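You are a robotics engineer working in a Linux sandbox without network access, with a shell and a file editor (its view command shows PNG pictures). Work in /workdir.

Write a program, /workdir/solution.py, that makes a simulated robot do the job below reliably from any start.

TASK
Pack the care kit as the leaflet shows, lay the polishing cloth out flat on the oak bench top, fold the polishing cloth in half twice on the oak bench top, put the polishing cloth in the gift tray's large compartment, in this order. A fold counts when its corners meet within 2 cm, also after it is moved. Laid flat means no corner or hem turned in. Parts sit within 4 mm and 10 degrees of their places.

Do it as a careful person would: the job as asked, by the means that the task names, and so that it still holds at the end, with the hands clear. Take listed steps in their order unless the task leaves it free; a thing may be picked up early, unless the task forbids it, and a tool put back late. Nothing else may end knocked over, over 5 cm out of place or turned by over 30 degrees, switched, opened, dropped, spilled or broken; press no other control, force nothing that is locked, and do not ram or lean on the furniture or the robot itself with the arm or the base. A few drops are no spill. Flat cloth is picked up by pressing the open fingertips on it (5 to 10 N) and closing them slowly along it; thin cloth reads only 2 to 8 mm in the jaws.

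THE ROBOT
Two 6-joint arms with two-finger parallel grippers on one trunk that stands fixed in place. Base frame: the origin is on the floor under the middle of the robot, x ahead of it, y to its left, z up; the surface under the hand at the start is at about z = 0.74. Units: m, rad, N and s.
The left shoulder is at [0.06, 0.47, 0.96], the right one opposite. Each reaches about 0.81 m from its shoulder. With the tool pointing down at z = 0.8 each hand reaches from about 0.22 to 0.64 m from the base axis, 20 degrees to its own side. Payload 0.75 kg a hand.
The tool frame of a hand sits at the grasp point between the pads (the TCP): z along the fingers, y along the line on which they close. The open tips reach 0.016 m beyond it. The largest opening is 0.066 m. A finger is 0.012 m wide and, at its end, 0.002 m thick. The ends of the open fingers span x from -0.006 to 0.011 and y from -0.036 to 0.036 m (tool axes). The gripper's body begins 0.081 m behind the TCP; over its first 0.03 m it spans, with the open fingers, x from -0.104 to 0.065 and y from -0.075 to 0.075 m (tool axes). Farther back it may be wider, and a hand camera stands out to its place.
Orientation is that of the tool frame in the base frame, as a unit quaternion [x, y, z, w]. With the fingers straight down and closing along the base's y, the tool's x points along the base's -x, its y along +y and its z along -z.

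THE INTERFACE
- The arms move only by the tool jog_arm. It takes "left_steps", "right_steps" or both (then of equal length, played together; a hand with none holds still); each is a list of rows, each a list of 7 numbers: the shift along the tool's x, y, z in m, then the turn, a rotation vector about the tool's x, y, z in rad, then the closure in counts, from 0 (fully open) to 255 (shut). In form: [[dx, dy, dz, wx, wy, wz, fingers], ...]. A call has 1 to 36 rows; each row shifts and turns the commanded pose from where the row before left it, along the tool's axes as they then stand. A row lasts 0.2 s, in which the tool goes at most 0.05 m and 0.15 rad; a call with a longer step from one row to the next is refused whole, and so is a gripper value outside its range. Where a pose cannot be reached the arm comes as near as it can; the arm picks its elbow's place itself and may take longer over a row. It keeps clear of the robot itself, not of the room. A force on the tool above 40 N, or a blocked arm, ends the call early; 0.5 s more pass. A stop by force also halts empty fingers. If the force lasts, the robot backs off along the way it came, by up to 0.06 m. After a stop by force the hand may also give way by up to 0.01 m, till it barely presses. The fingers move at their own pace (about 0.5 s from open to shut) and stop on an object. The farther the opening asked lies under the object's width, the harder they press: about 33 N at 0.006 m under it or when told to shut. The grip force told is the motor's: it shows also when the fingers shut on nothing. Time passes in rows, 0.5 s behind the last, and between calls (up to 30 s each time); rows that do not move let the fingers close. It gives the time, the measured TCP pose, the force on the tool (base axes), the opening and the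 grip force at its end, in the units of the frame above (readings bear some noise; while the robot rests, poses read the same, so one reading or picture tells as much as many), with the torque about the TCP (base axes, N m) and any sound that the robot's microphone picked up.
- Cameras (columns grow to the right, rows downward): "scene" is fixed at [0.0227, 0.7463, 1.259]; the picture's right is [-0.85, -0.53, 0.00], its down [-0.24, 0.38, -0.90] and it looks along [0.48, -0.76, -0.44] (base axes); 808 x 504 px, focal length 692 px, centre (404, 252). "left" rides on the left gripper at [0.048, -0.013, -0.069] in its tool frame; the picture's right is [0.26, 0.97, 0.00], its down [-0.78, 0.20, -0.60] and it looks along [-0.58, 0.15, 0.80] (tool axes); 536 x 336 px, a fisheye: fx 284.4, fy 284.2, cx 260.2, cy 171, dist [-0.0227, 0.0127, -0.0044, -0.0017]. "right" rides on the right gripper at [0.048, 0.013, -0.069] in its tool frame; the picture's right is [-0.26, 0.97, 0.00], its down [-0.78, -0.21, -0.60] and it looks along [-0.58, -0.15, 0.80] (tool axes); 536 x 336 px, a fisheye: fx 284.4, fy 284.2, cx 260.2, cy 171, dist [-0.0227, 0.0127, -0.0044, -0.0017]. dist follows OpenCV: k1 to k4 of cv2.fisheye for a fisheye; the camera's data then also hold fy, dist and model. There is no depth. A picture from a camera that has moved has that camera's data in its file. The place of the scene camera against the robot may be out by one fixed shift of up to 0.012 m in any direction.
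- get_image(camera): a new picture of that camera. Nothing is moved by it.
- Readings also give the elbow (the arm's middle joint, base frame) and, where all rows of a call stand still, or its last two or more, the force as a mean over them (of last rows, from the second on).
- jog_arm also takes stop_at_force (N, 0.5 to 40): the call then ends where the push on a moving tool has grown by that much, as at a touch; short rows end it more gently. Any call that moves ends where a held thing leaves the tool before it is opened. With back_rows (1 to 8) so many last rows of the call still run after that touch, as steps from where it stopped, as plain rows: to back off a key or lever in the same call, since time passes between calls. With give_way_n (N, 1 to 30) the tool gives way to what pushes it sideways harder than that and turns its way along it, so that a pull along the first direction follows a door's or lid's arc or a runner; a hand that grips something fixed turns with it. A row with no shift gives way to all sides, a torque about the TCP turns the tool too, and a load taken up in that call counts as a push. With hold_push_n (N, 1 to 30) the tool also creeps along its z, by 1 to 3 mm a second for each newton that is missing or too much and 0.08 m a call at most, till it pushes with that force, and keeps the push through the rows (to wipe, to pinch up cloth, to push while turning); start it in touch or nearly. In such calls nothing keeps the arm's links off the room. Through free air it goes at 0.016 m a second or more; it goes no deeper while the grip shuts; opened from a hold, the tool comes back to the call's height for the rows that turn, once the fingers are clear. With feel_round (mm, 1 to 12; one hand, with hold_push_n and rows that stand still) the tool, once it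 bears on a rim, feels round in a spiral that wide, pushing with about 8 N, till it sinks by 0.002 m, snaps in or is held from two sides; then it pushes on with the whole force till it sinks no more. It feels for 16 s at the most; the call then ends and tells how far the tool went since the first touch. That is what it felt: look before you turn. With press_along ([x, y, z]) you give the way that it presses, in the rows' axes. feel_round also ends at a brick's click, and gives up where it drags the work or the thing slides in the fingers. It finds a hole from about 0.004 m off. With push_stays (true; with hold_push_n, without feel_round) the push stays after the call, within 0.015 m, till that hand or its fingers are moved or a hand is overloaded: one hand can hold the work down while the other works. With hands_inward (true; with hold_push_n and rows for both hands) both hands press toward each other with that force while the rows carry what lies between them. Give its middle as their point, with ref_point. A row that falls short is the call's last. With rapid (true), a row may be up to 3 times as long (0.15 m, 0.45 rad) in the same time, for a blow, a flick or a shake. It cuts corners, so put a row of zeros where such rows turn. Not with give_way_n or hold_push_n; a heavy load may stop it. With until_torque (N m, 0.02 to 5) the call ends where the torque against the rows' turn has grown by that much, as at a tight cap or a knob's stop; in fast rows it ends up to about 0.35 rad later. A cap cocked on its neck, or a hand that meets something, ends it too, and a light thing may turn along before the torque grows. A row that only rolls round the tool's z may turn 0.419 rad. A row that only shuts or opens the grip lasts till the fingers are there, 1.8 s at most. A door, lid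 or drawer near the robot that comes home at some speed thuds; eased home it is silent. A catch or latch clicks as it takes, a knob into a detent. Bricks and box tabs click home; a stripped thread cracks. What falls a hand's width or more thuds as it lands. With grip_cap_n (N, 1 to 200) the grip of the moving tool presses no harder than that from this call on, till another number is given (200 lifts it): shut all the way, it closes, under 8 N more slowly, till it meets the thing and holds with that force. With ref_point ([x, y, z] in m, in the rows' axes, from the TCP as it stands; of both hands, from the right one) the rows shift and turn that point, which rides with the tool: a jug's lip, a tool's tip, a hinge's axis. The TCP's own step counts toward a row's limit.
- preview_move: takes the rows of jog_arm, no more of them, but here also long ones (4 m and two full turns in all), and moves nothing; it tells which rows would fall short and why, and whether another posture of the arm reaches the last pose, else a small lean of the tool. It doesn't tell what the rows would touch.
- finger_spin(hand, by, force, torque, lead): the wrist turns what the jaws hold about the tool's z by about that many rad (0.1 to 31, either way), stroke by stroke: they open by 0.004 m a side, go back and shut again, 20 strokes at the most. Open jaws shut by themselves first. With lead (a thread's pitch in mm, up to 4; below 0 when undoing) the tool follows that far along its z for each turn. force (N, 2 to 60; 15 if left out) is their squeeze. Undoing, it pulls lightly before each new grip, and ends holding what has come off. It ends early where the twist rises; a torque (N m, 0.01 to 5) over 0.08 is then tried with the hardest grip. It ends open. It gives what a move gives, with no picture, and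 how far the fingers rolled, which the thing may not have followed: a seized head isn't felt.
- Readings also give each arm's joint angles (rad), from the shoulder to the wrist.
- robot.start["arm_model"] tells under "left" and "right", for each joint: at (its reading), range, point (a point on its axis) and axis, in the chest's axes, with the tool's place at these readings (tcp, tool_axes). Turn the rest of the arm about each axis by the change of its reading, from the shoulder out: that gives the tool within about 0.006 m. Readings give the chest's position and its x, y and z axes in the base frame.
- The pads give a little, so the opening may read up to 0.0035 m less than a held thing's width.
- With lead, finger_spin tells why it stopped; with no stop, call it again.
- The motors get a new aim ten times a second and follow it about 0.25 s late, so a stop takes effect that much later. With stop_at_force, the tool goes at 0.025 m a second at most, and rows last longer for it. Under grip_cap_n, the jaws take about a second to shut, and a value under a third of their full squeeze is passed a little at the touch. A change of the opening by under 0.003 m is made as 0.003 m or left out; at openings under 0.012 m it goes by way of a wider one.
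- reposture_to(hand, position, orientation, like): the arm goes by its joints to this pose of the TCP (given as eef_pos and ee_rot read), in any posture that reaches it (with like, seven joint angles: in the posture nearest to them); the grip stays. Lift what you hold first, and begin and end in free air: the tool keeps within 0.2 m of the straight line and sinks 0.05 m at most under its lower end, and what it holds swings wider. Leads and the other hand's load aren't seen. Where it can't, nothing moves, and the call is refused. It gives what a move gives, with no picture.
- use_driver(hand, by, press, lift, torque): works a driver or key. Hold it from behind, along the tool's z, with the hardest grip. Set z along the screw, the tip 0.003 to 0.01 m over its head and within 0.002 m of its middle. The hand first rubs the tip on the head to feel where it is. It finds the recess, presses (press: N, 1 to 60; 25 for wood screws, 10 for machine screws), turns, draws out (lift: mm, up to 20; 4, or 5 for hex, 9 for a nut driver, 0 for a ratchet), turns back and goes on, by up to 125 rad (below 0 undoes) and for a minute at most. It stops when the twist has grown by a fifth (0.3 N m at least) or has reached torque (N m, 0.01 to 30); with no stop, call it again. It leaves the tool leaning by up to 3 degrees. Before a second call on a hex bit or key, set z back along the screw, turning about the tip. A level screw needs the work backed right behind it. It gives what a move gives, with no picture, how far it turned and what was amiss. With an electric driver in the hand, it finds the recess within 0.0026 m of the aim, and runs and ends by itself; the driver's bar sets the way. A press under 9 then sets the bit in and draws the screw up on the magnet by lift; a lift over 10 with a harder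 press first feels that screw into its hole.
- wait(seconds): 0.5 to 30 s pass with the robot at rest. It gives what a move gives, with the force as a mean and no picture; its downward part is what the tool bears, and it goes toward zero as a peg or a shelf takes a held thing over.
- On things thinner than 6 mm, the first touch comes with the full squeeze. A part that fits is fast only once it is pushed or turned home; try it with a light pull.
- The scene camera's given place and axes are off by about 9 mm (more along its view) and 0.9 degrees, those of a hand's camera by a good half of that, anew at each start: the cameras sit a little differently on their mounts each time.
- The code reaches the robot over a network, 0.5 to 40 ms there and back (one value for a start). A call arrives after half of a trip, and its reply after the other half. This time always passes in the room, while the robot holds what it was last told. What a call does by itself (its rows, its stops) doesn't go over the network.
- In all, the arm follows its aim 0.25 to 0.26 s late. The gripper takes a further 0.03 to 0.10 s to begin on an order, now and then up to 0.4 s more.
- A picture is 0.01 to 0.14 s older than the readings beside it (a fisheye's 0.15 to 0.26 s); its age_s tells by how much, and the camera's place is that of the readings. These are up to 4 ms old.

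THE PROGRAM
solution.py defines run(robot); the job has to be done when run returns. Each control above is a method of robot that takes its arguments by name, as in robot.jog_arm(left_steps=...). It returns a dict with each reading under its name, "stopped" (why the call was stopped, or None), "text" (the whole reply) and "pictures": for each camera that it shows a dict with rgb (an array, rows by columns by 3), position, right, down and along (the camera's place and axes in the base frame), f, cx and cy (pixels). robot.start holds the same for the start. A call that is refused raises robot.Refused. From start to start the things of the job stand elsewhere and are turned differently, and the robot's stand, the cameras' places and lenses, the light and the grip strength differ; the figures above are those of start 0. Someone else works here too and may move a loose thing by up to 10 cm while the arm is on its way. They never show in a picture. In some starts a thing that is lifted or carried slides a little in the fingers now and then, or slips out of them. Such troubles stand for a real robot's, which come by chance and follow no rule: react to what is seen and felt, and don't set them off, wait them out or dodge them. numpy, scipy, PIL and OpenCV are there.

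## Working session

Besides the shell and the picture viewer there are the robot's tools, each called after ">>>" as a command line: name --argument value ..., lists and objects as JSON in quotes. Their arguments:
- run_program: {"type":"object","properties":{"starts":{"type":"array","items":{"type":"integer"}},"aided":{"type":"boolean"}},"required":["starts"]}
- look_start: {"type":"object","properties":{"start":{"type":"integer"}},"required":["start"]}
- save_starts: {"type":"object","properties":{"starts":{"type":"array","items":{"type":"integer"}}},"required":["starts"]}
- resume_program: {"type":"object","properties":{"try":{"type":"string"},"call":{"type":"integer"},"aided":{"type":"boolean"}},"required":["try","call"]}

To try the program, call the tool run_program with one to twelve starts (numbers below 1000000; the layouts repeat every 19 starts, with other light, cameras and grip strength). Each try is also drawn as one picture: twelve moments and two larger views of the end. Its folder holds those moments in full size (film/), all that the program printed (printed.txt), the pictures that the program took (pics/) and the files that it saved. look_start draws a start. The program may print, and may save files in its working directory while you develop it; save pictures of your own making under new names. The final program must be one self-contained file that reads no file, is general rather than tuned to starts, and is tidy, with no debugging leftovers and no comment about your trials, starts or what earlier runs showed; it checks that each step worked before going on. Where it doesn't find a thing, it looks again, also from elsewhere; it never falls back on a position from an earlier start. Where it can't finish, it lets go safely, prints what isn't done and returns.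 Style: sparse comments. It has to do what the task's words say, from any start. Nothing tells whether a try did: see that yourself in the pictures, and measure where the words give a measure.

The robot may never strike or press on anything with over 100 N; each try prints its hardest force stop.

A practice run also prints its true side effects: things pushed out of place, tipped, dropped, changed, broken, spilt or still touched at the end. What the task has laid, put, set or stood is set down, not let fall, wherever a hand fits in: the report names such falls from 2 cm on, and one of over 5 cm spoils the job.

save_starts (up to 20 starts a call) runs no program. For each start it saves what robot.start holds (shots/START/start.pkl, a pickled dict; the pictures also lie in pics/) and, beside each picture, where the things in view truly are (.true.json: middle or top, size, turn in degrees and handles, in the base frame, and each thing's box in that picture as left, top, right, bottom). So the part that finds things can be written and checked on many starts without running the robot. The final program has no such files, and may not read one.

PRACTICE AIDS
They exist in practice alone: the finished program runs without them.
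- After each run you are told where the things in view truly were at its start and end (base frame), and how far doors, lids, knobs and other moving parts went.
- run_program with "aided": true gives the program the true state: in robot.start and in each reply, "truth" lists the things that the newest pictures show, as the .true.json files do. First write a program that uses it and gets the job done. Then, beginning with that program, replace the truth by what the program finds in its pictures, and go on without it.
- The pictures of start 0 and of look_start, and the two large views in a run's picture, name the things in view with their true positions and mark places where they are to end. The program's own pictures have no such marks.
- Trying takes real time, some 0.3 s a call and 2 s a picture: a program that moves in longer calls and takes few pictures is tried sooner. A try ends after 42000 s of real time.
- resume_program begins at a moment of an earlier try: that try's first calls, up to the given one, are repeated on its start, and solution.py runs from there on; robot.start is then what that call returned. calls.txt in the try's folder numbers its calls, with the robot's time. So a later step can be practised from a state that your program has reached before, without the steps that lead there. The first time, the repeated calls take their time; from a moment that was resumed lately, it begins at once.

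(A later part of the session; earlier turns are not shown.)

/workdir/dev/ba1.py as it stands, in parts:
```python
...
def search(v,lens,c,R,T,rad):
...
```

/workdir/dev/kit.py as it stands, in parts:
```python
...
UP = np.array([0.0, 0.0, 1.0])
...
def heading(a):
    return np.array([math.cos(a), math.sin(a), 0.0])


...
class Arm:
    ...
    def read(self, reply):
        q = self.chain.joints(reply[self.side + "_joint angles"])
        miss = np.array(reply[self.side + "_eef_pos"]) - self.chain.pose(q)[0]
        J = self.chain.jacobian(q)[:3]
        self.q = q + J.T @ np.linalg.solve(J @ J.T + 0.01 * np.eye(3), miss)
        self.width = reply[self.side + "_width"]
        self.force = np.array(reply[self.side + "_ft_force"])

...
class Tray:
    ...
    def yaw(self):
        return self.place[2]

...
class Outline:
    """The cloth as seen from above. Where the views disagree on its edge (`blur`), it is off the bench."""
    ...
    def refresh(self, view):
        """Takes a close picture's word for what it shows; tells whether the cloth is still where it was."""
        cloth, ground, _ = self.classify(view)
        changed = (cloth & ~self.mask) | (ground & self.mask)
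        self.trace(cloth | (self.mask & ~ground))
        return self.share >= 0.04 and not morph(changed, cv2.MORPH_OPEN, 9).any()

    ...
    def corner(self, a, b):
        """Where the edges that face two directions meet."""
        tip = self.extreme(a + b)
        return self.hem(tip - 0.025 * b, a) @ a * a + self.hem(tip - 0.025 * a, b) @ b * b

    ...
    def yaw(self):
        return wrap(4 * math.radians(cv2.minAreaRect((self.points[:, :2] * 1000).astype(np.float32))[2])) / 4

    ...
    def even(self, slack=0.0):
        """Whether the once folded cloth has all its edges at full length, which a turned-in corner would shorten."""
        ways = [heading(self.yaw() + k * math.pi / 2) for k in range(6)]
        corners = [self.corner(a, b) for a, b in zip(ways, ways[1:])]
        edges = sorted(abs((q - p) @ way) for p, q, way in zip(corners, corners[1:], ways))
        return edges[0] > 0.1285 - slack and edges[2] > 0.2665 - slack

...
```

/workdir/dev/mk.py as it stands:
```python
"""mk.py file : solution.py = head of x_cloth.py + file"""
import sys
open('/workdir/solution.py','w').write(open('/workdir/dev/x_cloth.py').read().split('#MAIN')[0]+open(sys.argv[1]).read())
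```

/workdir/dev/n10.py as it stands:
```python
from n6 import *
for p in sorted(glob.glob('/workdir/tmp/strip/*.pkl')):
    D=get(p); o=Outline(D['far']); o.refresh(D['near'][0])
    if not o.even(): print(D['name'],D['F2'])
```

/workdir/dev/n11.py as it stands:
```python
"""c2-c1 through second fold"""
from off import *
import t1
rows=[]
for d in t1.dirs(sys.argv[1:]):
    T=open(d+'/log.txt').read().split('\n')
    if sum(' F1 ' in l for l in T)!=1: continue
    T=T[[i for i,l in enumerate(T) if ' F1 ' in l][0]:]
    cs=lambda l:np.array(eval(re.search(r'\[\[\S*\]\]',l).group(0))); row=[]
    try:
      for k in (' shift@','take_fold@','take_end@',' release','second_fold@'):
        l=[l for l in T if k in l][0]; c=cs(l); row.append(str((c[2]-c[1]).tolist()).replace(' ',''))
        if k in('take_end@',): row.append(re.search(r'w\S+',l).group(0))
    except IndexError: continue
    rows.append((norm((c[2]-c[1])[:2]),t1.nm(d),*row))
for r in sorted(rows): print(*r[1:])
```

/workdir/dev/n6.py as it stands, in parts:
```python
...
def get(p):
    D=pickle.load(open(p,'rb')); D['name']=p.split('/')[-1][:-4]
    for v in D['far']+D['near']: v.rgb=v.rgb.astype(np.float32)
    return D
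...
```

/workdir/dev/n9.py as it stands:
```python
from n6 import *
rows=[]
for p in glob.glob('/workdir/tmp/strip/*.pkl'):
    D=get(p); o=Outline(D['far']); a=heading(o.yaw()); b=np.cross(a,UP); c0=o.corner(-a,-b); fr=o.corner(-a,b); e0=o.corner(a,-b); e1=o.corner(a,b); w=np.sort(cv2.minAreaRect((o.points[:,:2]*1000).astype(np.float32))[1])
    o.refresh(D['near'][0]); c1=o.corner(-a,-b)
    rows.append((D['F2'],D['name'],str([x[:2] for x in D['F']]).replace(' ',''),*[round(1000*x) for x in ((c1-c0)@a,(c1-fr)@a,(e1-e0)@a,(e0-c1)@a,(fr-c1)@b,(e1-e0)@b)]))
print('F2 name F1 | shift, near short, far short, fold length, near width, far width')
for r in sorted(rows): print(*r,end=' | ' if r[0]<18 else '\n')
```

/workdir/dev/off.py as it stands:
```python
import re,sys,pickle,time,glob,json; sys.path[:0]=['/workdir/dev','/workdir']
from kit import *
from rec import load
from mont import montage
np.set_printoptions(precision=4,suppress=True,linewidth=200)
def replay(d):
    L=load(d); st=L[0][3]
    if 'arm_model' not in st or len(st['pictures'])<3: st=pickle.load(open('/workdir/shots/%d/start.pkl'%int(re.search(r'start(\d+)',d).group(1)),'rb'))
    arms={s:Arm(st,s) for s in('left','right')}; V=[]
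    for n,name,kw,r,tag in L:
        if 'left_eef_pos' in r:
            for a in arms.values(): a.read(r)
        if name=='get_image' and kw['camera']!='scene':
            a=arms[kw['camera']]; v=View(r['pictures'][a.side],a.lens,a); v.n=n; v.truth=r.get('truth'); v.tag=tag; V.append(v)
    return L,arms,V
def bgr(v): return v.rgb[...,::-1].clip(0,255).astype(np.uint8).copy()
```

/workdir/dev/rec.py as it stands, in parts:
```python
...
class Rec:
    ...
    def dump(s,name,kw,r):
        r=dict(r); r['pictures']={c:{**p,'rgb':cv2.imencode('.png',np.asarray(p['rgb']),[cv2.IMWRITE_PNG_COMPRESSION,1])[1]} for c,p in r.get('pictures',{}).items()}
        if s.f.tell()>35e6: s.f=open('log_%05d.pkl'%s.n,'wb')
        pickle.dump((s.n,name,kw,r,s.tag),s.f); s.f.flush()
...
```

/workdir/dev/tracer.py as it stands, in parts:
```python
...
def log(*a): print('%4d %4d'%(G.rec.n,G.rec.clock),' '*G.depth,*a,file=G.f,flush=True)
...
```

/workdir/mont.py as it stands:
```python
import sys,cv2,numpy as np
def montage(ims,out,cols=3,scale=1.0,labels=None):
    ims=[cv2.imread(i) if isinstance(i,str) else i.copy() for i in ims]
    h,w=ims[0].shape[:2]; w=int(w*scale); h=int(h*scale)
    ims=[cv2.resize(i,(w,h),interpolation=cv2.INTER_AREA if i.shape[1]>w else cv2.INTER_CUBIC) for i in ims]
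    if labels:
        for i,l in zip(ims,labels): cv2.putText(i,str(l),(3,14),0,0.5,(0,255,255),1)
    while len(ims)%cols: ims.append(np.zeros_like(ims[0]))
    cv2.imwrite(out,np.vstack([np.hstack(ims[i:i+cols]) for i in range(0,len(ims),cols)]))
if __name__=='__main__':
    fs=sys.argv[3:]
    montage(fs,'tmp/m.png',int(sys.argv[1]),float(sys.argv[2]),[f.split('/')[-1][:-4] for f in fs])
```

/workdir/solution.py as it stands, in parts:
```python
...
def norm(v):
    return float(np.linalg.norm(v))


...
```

```bash
cd /workdir; ls runs/173_start1004; cat runs/173_start*/printed.txt | head; cat > dev/cs.py <<'EOF'
"""cs.py: reads 'start [[..]]' lines, prints largest corner distance in mm"""
import sys,re,numpy as np
for l in sys.stdin:
    if l.strip():
        n,c=l.split(None,1); c=np.array(eval(c))*1000
        print(n,round(max(np.linalg.norm(a-b) for a in c for b in c),1),end=' | ')
print()
EOF
python3 dev/cs.py <<'EOF'
1000 [[0.322, 0.021, 0.746], [0.319, 0.024, 0.755], [0.321, 0.023, 0.75], [0.332, 0.018, 0.746]]
1001 [[0.329, 0.015, 0.746], [0.334, 0.013, 0.753], [0.335, 0.015, 0.751], [0.334, 0.014, 0.748]]
1002 [[0.263, 0.023, 0.746], [0.26, 0.025, 0.752], [0.262, 0.026, 0.75], [0.269, 0.023, 0.748]]
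1003 [[0.318, 0.02, 0.747], [0.316, 0.021, 0.752], [0.319, 0.024, 0.75], [0.326, 0.019, 0.748]]
1004 [[0.318, -0.009, 0.746], [0.317, -0.002, 0.751], [0.32, 0.01, 0.746], [0.317, 0.013, 0.746]]
1005 [[0.333, 0.011, 0.746], [0.329, 0.011, 0.754], [0.331, 0.011, 0.749], [0.34, 0.009, 0.747]]
1006 [[0.316, 0.018, 0.746], [0.317, 0.007, 0.748], [0.322, 0.017, 0.748], [0.321, 0.019, 0.748]]
1007 [[0.321, 0.019, 0.746], [0.314, 0.017, 0.755], [0.316, 0.021, 0.747], [0.325, 0.018, 0.747]]
1008 [[0.323, 0.015, 0.746], [0.318, 0.012, 0.751], [0.321, 0.014, 0.749], [0.329, 0.015, 0.747]]
1009 [[0.327, 0.007, 0.747], [0.325, 0.01, 0.755], [0.326, 0.007, 0.751], [0.334, 0.004, 0.748]]
1010 [[0.335, 0.012, 0.746], [0.326, 0.013, 0.753], [0.33, 0.002, 0.748], [0.34, 0.017, 0.747]]
1011 [[0.31, 0.028, 0.747], [0.312, 0.031, 0.754], [0.312, 0.032, 0.749], [0.316, 0.024, 0.748]]
EOF
cp solution.py dev/final_173.py
```

```text
calls.txt
film
film.png
pics
printed.txt
solution.py
1000 16.9 | 1001 8.8 | 1002 10.0 | 1003 11.0 | 1004 22.0 | 1005 13.2 | 1006 12.6 | 1007 13.6 | 1008 12.1 | 1009 12.9 | 1010 18.1 | 1011 10.0 | 
```

View /workdir/runs/173_start1004/film.png

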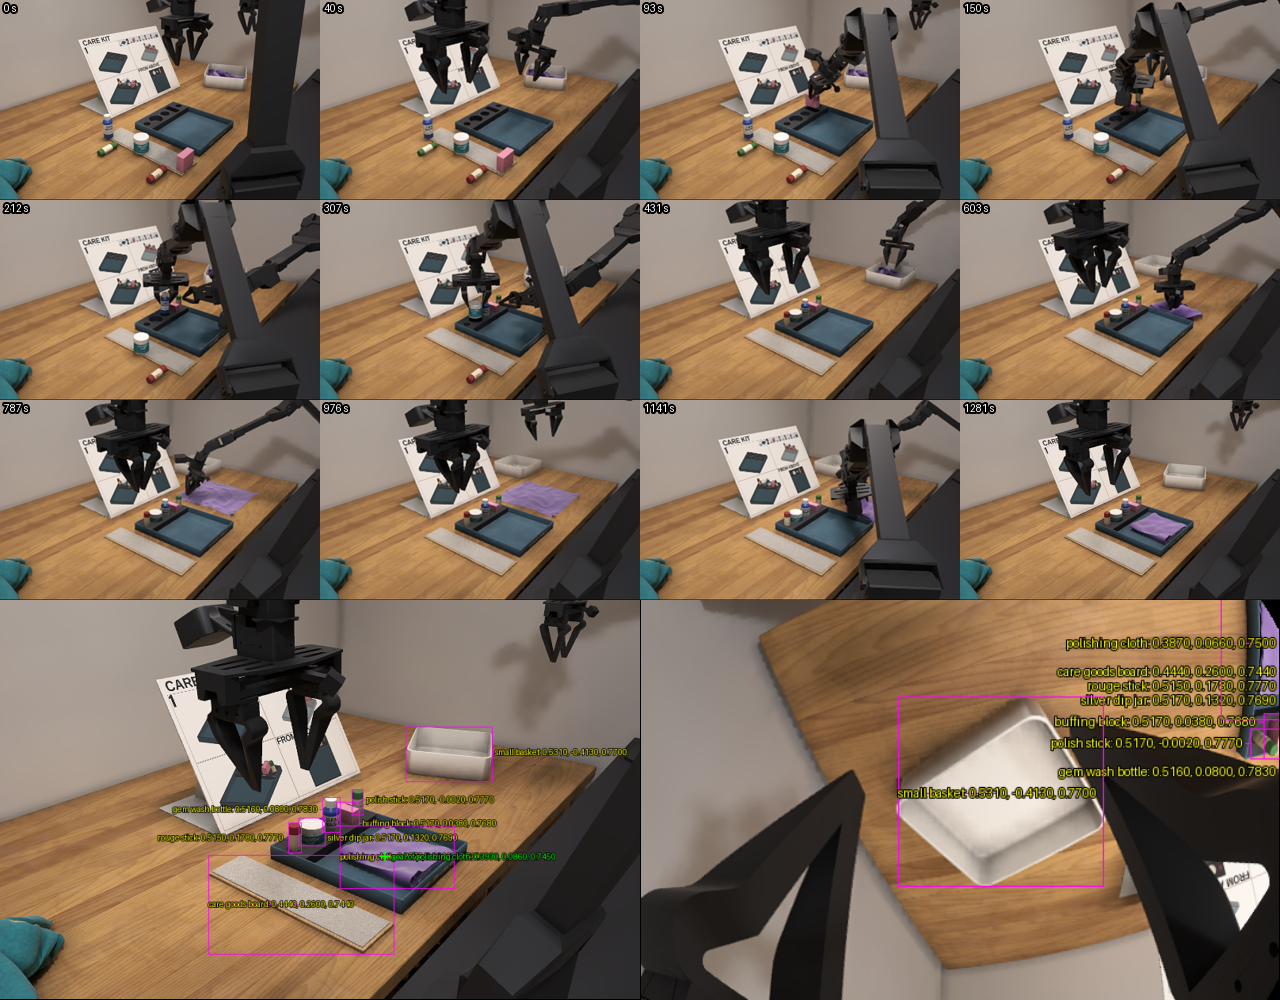

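```bash
cd /workdir; ls runs/173_start1004/pics | grep png | tail -50 | tr '\n' ' '; echo; grep -n -i "stop" runs/173_start1010/calls.txt | head; sed -n 1,3p runs/173_start1010/calls.txt | cut -c1-200; cat dev/ev.py; ls dev | tr '\n' ' '
```

```text
601_right.png 603_right.png 605_right.png 612_right.png 614_right.png 617_right.png 624_right.png 626_right.png 628_right.png 630_right.png 637_right.png 639_right.png 641_right.png 646_left.png 647_right.png 661_right.png 663_right.png 665_right.png 667_right.png 675_right.png 677_right.png 679_right.png 682_left.png 689_right.png 694_left.png 695_right.png 697_left.png 698_right.png 700_right.png 707_right.png 709_right.png 711_right.png 717_right.png 719_right.png 726_right.png 728_right.png 730_right.png 732_right.png 741_right.png 743_right.png 745_right.png 751_right.png 753_right.png 755_right.png 758_right.png 760_right.png 769_right.png 771_right.png 774_left.png 776_left.png 
1 1.9 s jog_arm
2 1.9 s get_image
3 1.9 s get_image
"""ev.py cols scale RUN starts(a,b) 'pattern:offs[:which]' ... : pictures relative to the last picture before a log line"""
from off import *
import re
ims=[];lab=[]
for k in sys.argv[4].split(','):
    d='/workdir/runs/%s_start%s'%(sys.argv[3],k); P=[(n,r['pictures']) for n,name,kw,r,tag in load(d) if name=='get_image']
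    for spec in sys.argv[5:]:
        pat,offs,*w=spec.split(':'); N=[int(l.split()[0]) for l in open(d+'/log.txt') if re.search(pat,l)]
        if not N: continue
        i=max(i for i,(n,_) in enumerate(P) if n<=N[int(w[0]) if w else -1])
        for o in map(int,offs.split(',')):
            n,ps=P[min(i+o,len(P)-1)]
            for c,p in ps.items():
                im=p['rgb'][...,::-1]; im=cv2.resize(im[60:250,430:733],(536,336)) if c=='scene' else im
                ims.append((255*(im/255)**.75).astype(np.uint8)); lab.append('%s:%d'%(k,n))
montage(ims,'/workdir/tmp/m.png',int(sys.argv[1]),float(sys.argv[2]),lab)
__pycache__ a.py acts.sh b.py b2.py ba1.py ba2.py c1.py cache.py collect.py common.py common_old.py cs.py d1.py d10.py d11.py d12.py d13.py d2.py d3.py d4.py d5.py d6.py d7.py d8.py d9.py dry.py e.py ed.py ev.py f1.py f2.py final_173.py folds.py fv.py g1.py g2.py h1.py j1.py k1.py k2.py k3.py k4.py kit.py l1.py l2.py lag.py lag2.py lag3.py last.py lg.sh m1.py m2.py m3.py m4.py m5.py m6.py mid.py mk.py n1.py n10.py n11.py n12.py n13.py n2.py n3.py n4.py n5.py n6.py n7.py n8.py n9.py o1.py off.py outl.py p0.py p1.py p10.py p2.py p3.py p4.py p5.py p6.py p7.py p8.py p9.py par.sh pk.sh pl.sh pp.py pr.py pv.py q.py q1.py q2.py q3.py reach.py rec.py rel.sh s1.py s10.py s2.py s3.py s4.py s5.py s6.py s7.py s8.py s9.py sees.py show.py smoke.py stub.py sum.sh t1.py t2.py t3.py t4.py t5.py t6.py t7.py tracer.py u1.py u2.py u3.py u4.py u5.py u6.py u7.py u8.py u9.py v1.py v2.py v3.py v4.py v5.py v6.py w1.py w2.py x.txt x2.py x3.py x_b.py x_c.py x_cloth.py x_d.py x_f.py x_flat.py x_job.py x_l.py x_mid.py x_n.py x_p.py x_pack.py x_pp.py x_r.py x_s.py x_t.py x_u.py x_v.py x_w.py z.py z2.py z3.py 
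```

```bash
cd /workdir/dev; cat > up.py <<'EOF'
"""up.py cols scale RUN_start nums : montage of an unaided run's pictures"""
from off import *
import glob
ims=[];lab=[]
for spec in sys.argv[3:]:
    d,ns=spec.split(':')
    for n in ns.split(','):
        f=glob.glob('/workdir/runs/%s/pics/%03d_*.png'%(d.replace('_','_start'),int(n)))[0]
        ims.append((255*(cv2.resize(cv2.imread(f),(536,336))/255)**.75).astype(np.uint8)); lab.append(d[-4:]+':'+n)
montage(ims,'/workdir/tmp/m.png',int(sys.argv[1]),float(sys.argv[2]),lab)
EOF
python3 up.py 3 0.8 173_1004:639,663,667,677,682,689,709,743,753; grep -o "[a-z_]*$" ../runs/173_start1010/calls.txt | sort | uniq -c; sed -n 1,400p ../runs/173_start1010/calls.txt | awk 'NF>4' | head
```

```text
    200 get_image
    392 jog_arm
```

View /workdir/tmp/m.png

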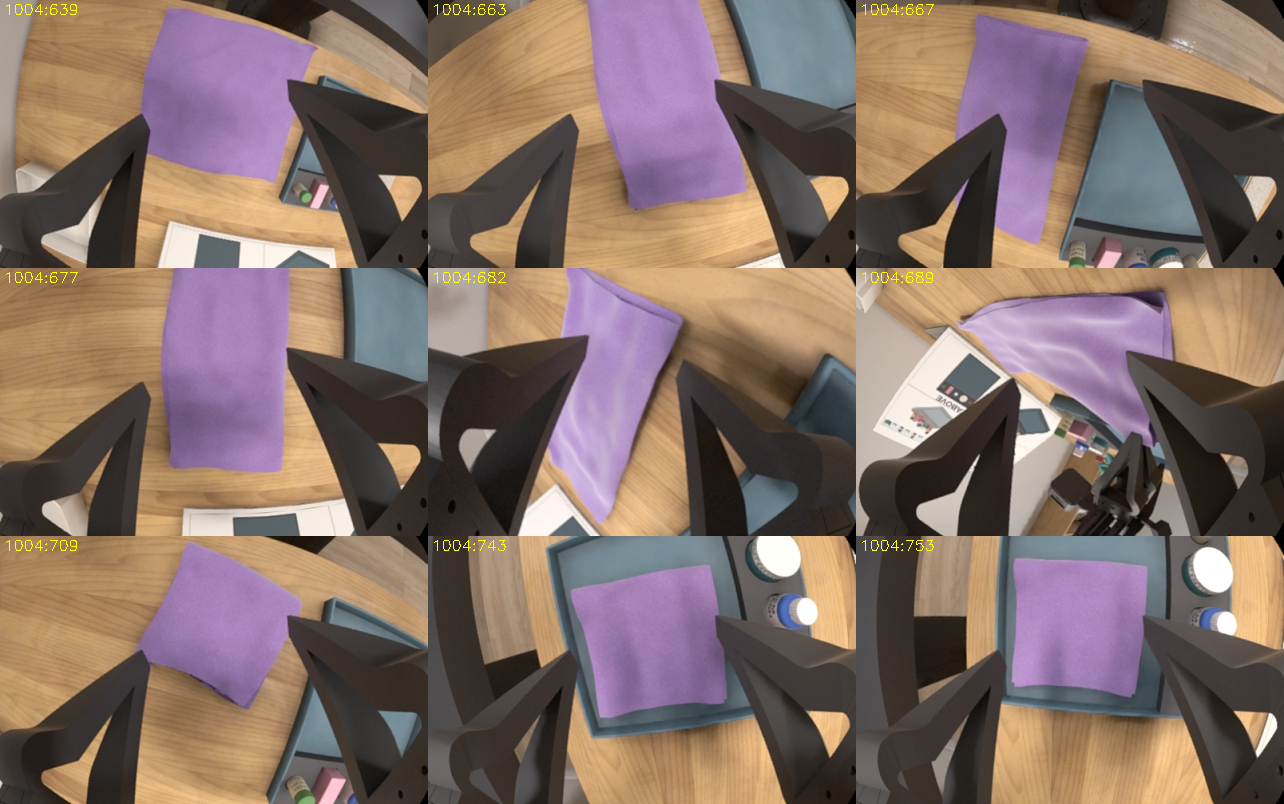

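```bash
cd /workdir/dev; head -1 n1.py n2.py n3.py n4.py n5.py n6.py n8.py n9.py n10.py n11.py | grep -v "^$" | cut -c1-150; grep -l "even\|edges" n*.py; cat off.py | head -50; ls ../runs | sed 's/_.*//' | sort -n | uniq -c | awk '$1>5{printf "%s(%s) ",$2,$1}'; df -h /workdir | tail -1
```

```text
==> n1.py <==
"""n1.py RUNS: cache outlines (points, blur along points) of nearly flat states into tmp/flat/"""
==> n2.py <==
from off import *
==> n3.py <==
from off import *
==> n4.py <==
from off import *
==> n5.py <==
"""n5.py RUNS: cache F1 pinch data into tmp/f1/"""
==> n6.py <==
from off import *
==> n8.py <==
"""n8.py RUNS: cache strip views (far, left hover, right hover) + results into tmp/strip/"""
==> n9.py <==
from n6 import *
==> n10.py <==
from n6 import *
==> n11.py <==
"""c2-c1 through second fold"""
n10.py
import re,sys,pickle,time,glob,json; sys.path[:0]=['/workdir/dev','/workdir']
from kit import *
from rec import load
from mont import montage
np.set_printoptions(precision=4,suppress=True,linewidth=200)
def replay(d):
    L=load(d); st=L[0][3]
    if 'arm_model' not in st or len(st['pictures'])<3: st=pickle.load(open('/workdir/shots/%d/start.pkl'%int(re.search(r'start(\d+)',d).group(1)),'rb'))
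    arms={s:Arm(st,s) for s in('left','right')}; V=[]
    for n,name,kw,r,tag in L:
        if 'left_eef_pos' in r:
            for a in arms.values(): a.read(r)
        if name=='get_image' and kw['camera']!='scene':
            a=arms[kw['camera']]; v=View(r['pictures'][a.side],a.lens,a); v.n=n; v.truth=r.get('truth'); v.tag=tag; V.append(v)
    return L,arms,V
def bgr(v): return v.rgb[...,::-1].clip(0,255).astype(np.uint8).copy()
033(10) 034(9) 049(6) 051(6) 053(6) 065(12) 080(12) 081(12) 084(12) 085(12) 100(12) 102(12) 106(12) 107(12) 108(12) 109(12) 111(12) 112(6) 113(12) 114(12) 115(12) 116(12) 117(12) 127(12) 141(12) 150(12) 158(12) 172(12) 173(12) /dev/vda        252G   22G   60G  27% /
```

```bash
cd /workdir/dev; cat n8.py n10.py; sed -n 1,12p n6.py; ls ../tmp/strip | sed 's/_.*//' | uniq -c | tr '\n' ' '
```

```text
"""n8.py RUNS: cache strip views (far, left hover, right hover) + results into tmp/strip/"""
from off import *
import t1,os
from s9 import last,corners
os.makedirs('/workdir/tmp/strip',exist_ok=True)
def slim(v):
    v.update(); v=copy.copy(v); v.arm=None; v.truth=None; v.rgb=v.rgb.astype(np.float16); return v
for d in t1.dirs(sys.argv[1:]):
    T=open(d+'/log.txt').read().split('\n'); I=[i for i,l in enumerate(T) if ' F1 ' in l]
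    if not I: continue
    f,off=last(d); L,arms,V=replay(d)
    for x in f.rig.arms: arms[x.side].errors=x.errors
    rng=lambda l:(int(re.search(r'@(\d+)',l).group(1)),int(l.split()[0]))
    for j,i0 in enumerate(I):
        i=[i for i in range(i0,min(len(T),i0+14)) if 'take_fold@' in T[i] and 'left' in T[i]]
        if not i: continue
        i=i[0]; n0,n1=rng(T[i]); s=[x for x in T[:i] if ' see@' in x][-1]; m0,m1=rng(s); F=[l for l in T[i:i+12] if ' F2 ' in l]
        pickle.dump(dict(far=[slim(v) for v in V if m0<v.n<=m1],near=[slim([v for v in V if n0<v.n<=n1][0]),slim([v for v in V if v.n>n1][0])],F=eval(T[i0].split('F1')[1]),F2=int(F[0].split()[-2]) if F else 99,c=np.array(eval(re.search(r'\[\[\S*\]\]',s).group(0)))),open('/workdir/tmp/strip/%s_%d.pkl'%(t1.nm(d),j),'wb'))
from n6 import *
for p in sorted(glob.glob('/workdir/tmp/strip/*.pkl')):
    D=get(p); o=Outline(D['far']); o.refresh(D['near'][0])
    if not o.even(): print(D['name'],D['F2'])
from off import *
def get(p):
    D=pickle.load(open(p,'rb')); D['name']=p.split('/')[-1][:-4]
    for v in D['far']+D['near']: v.rgb=v.rgb.astype(np.float32)
    return D
def every(pat='*'): return map(get,sorted(glob.glob('/workdir/tmp/f1/'+pat+'.pkl'),key=lambda p:[int(x) for x in re.findall(r'\d+',p)]))
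if __name__=='__main__':
  print('per hand: x miss, inset, yaw, z | drift x | far, near corner dx | width')
  for D in every(*sys.argv[1:]):
    S=D['S']; P=[i for i,s in enumerate(S) if s['push']]; a=S[P[0]-1]['c']; e=[s for s in S if s['n']==1][0]['c'] if any(s['n']==1 for s in S) else [s for s in S if s['n']>=0][0]['c']
    q=np.argsort(a[:,0]); n=sorted(q[:2],key=lambda i:-a[i,1]); fa=sorted(q[2:],key=lambda i:-a[i,1]); row=[]
    for j,s in enumerate(('left','right')):
     11 114      13 115      11 116      12 117      11 127      15 150 
```

```bash
cd /workdir/dev; (python3 n8.py 158 141 >/dev/null 2>&1 & python3 n8.py 172 113 > /dev/null 2>&1; wait); cat > n14.py <<'EOF'
"""strip edge lengths against true shear"""
from n6 import *
import t1
rows=[]
for p in sorted(glob.glob('/workdir/tmp/strip/*.pkl')):
    D=get(p); o=Outline(D['far']); o.refresh(D['near'][0])
    a=heading(o.yaw()); out=-np.cross(UP,a)
    free=(o.corner(a,out)-o.corner(-a,out))@a; fold=(o.corner(a,-out)-o.corner(-a,-out))@a
    far=(o.corner(a,out)-o.corner(a,-out))@out; near=(o.corner(-a,out)-o.corner(-a,-out))@out
    c=D['c']; q=np.argsort(c[:,0]); n=sorted(q[:2],key=lambda i:c[i,2]); f=sorted(q[2:],key=lambda i:c[i,2])
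    r,s,j=D['name'].split('_'); T=open('/workdir/runs/%s_start%s/log.txt'%(r,s)).read().split('\n'); I=[T[i-1] for i,l in enumerate(T) if ' IN ' in l]
    e=-1
    if I and sum(' F1 ' in l for l in T)==int(j)+1:
        cc=np.array(eval(re.search(r'\[\[\S*\]\]',I[-1]).group(0))); e=round(max(norm(x-y) for x in cc for y in cc))
    rows.append((round(free*1000),round(fold*1000),round(far*1000),round(near*1000),D['name'],(c[n[1]]-c[n[0]])[:2].tolist(),(c[f[1]]-c[f[0]])[:2].tolist(),D['F2'],e,int(o.even())))
pickle.dump(rows,open('/workdir/tmp/rows.pkl','wb'))
rows.sort()
print(len(rows),np.percentile([r[0] for r in rows],[5,25,50,75,95]))
for r in rows:
    if r[-1] and (r[0]>=287 or max(abs(r[5][0]),abs(r[6][0]))>=8): print(*r)
EOF
python3 n14.py
```

```text
107 [270.3 275.  277.  279.  280. ]
267 279 138 137 114_13_1 [29, -34] [34, -3] 120 119 1
274 267 138 149 116_13_0 [-10, 28] [-18, 0] 45 41 1
275 269 136 137 172_203_0 [8, -6] [4, 2] 11 17 1
275 269 136 138 116_8_0 [10, -4] [1, 4] 9 9 1
275 269 137 143 117_10_0 [8, 0] [5, 3] 8 25 1
275 269 140 145 127_10_0 [9, -1] [4, 2] 10 15 1
275 270 132 145 127_14_0 [8, -3] [-3, 2] 28 14 1
275 270 134 141 117_11_0 [8, -4] [4, 3] 9 15 1
275 273 131 141 115_110_0 [9, -1] [2, 4] 11 16 1
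275 273 134 146 117_16_0 [14, -2] [-4, 10] 10 13 1
275 273 142 137 116_6_0 [8, -1] [-4, 4] 7 17 1
276 270 140 144 115_116_0 [8, -4] [2, 5] 10 12 1
276 271 141 139 127_7_0 [8, -4] [0, 3] 4 11 1
276 273 132 147 127_9_0 [9, -4] [1, 1] 5 14 1
276 273 133 142 115_111_0 [8, -2] [1, 5] 7 14 1
276 275 141 143 113_6_0 [-2, -4] [-10, 5] 15 22 1
277 269 137 146 158_136_0 [8, -4] [2, 5] 8 7 1
277 270 131 147 114_15_0 [-9, 4] [2, 3] 7 10 1
277 270 139 139 172_201_0 [9, -2] [1, 6] 18 14 1
277 271 131 141 172_206_0 [8, -1] [-1, 5] 7 10 1
277 271 133 144 117_12_0 [8, -4] [4, 5] 12 17 1
277 271 137 145 172_207_0 [8, -3] [0, 6] 12 12 1
277 273 133 146 113_15_0 [9, -2] [3, 2] 21 -1 1
277 274 133 144 127_4_0 [10, -5] [8, 7] 10 11 1
278 270 137 145 114_2_0 [13, -4] [1, -1] 8 11 1
278 275 147 139 150_124_2 [15, -12] [16, -15] 17 16 1
279 268 136 137 116_1_0 [9, -8] [-14, 2] 158 -1 1
279 270 137 145 116_17_0 [8, -4] [2, 2] 5 17 1
279 271 132 151 116_4_0 [11, -4] [6, 7] 14 13 1
279 271 133 141 115_106_0 [11, -8] [6, 0] 12 13 1
279 271 135 141 117_15_0 [14, -4] [6, 6] 13 13 1
279 271 139 148 127_17_0 [8, -3] [3, 5] 8 10 1
279 273 131 147 115_113_0 [8, -7] [1, 2] 10 13 1
279 273 136 145 127_18_0 [8, -4] [-1, 5] 8 17 1
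279 273 139 147 114_5_0 [11, -4] [2, 3] 10 13 1
279 274 141 150 172_215_0 [9, -2] [5, 4] 8 7 1
280 270 132 148 115_117_1 [10, -7] [10, -14] 23 29 1
280 271 133 145 150_118_0 [9, -5] [4, 5] 10 11 1
280 272 135 143 150_123_0 [11, -3] [7, 9] 12 14 1
280 274 133 133 113_9_0 [14, -4] [7, -11] 27 40 1
281 269 139 135 116_11_0 [7, -17] [-11, 6] 16 31 1
281 271 133 138 114_12_0 [12, -7] [5, 5] 14 15 1
281 273 133 145 115_114_0 [11, -3] [1, 2] 17 21 1
283 275 141 141 158_139_0 [9, -3] [1, 3] 9 10 1
```

```bash
cd /workdir/dev; python3 - <<'EOF'
from off import *
ims=[];lab=[]
for n,box in ((663,(200,190,340,280)),(661,None),(698,None),(700,None),(707,None),(717,None)):
    f=glob.glob('/workdir/runs/173_start1004/pics/%03d_*.png'%n)[0]; im=cv2.imread(f)
    if box: im=im[box[1]:box[3],box[0]:box[2]]
    ims.append((255*(cv2.resize(im,(536,336),interpolation=cv2.INTER_CUBIC)/255)**.75).astype(np.uint8)); lab.append(str(n))
montage(ims,'/workdir/tmp/m.png',3,.8,lab)
EOF
```

```text
(no output)
```

View /workdir/tmp/m.png

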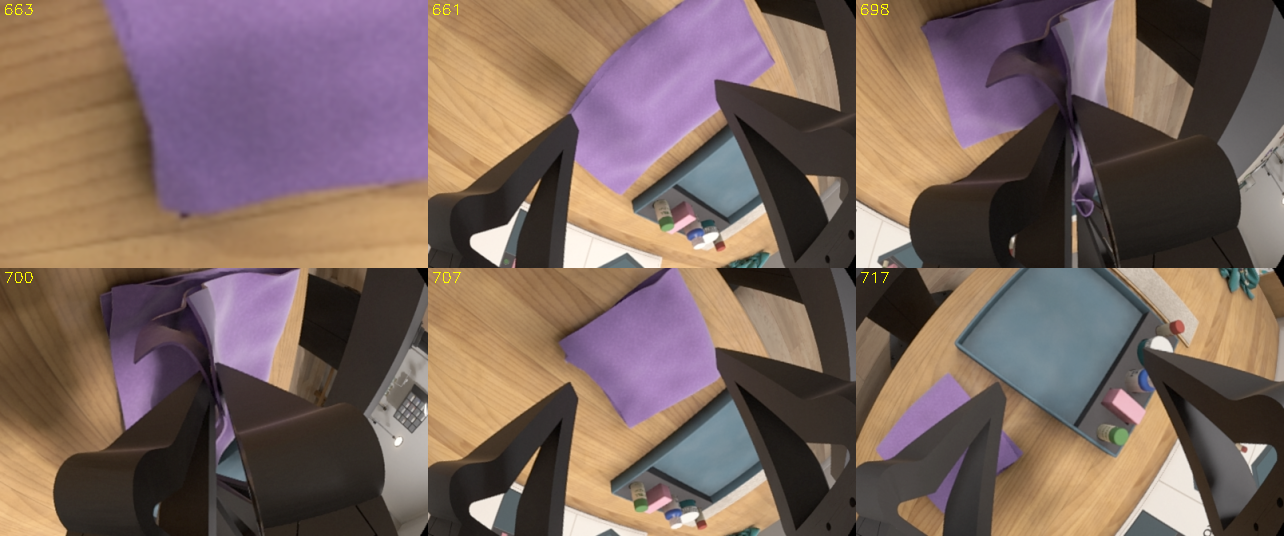

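```bash
cd /workdir/dev; python3 mk.py x_job.py; tail -5 x_job.py; grep -n "def run" -A6 x_cloth.py | head -20
```

```text
Folder.finish=fin
#JOB
@guarded
def run(robot):
    kit.run(begin(robot)); log('END')
64:def run(robot):
65-    setup(robot).finish()
```

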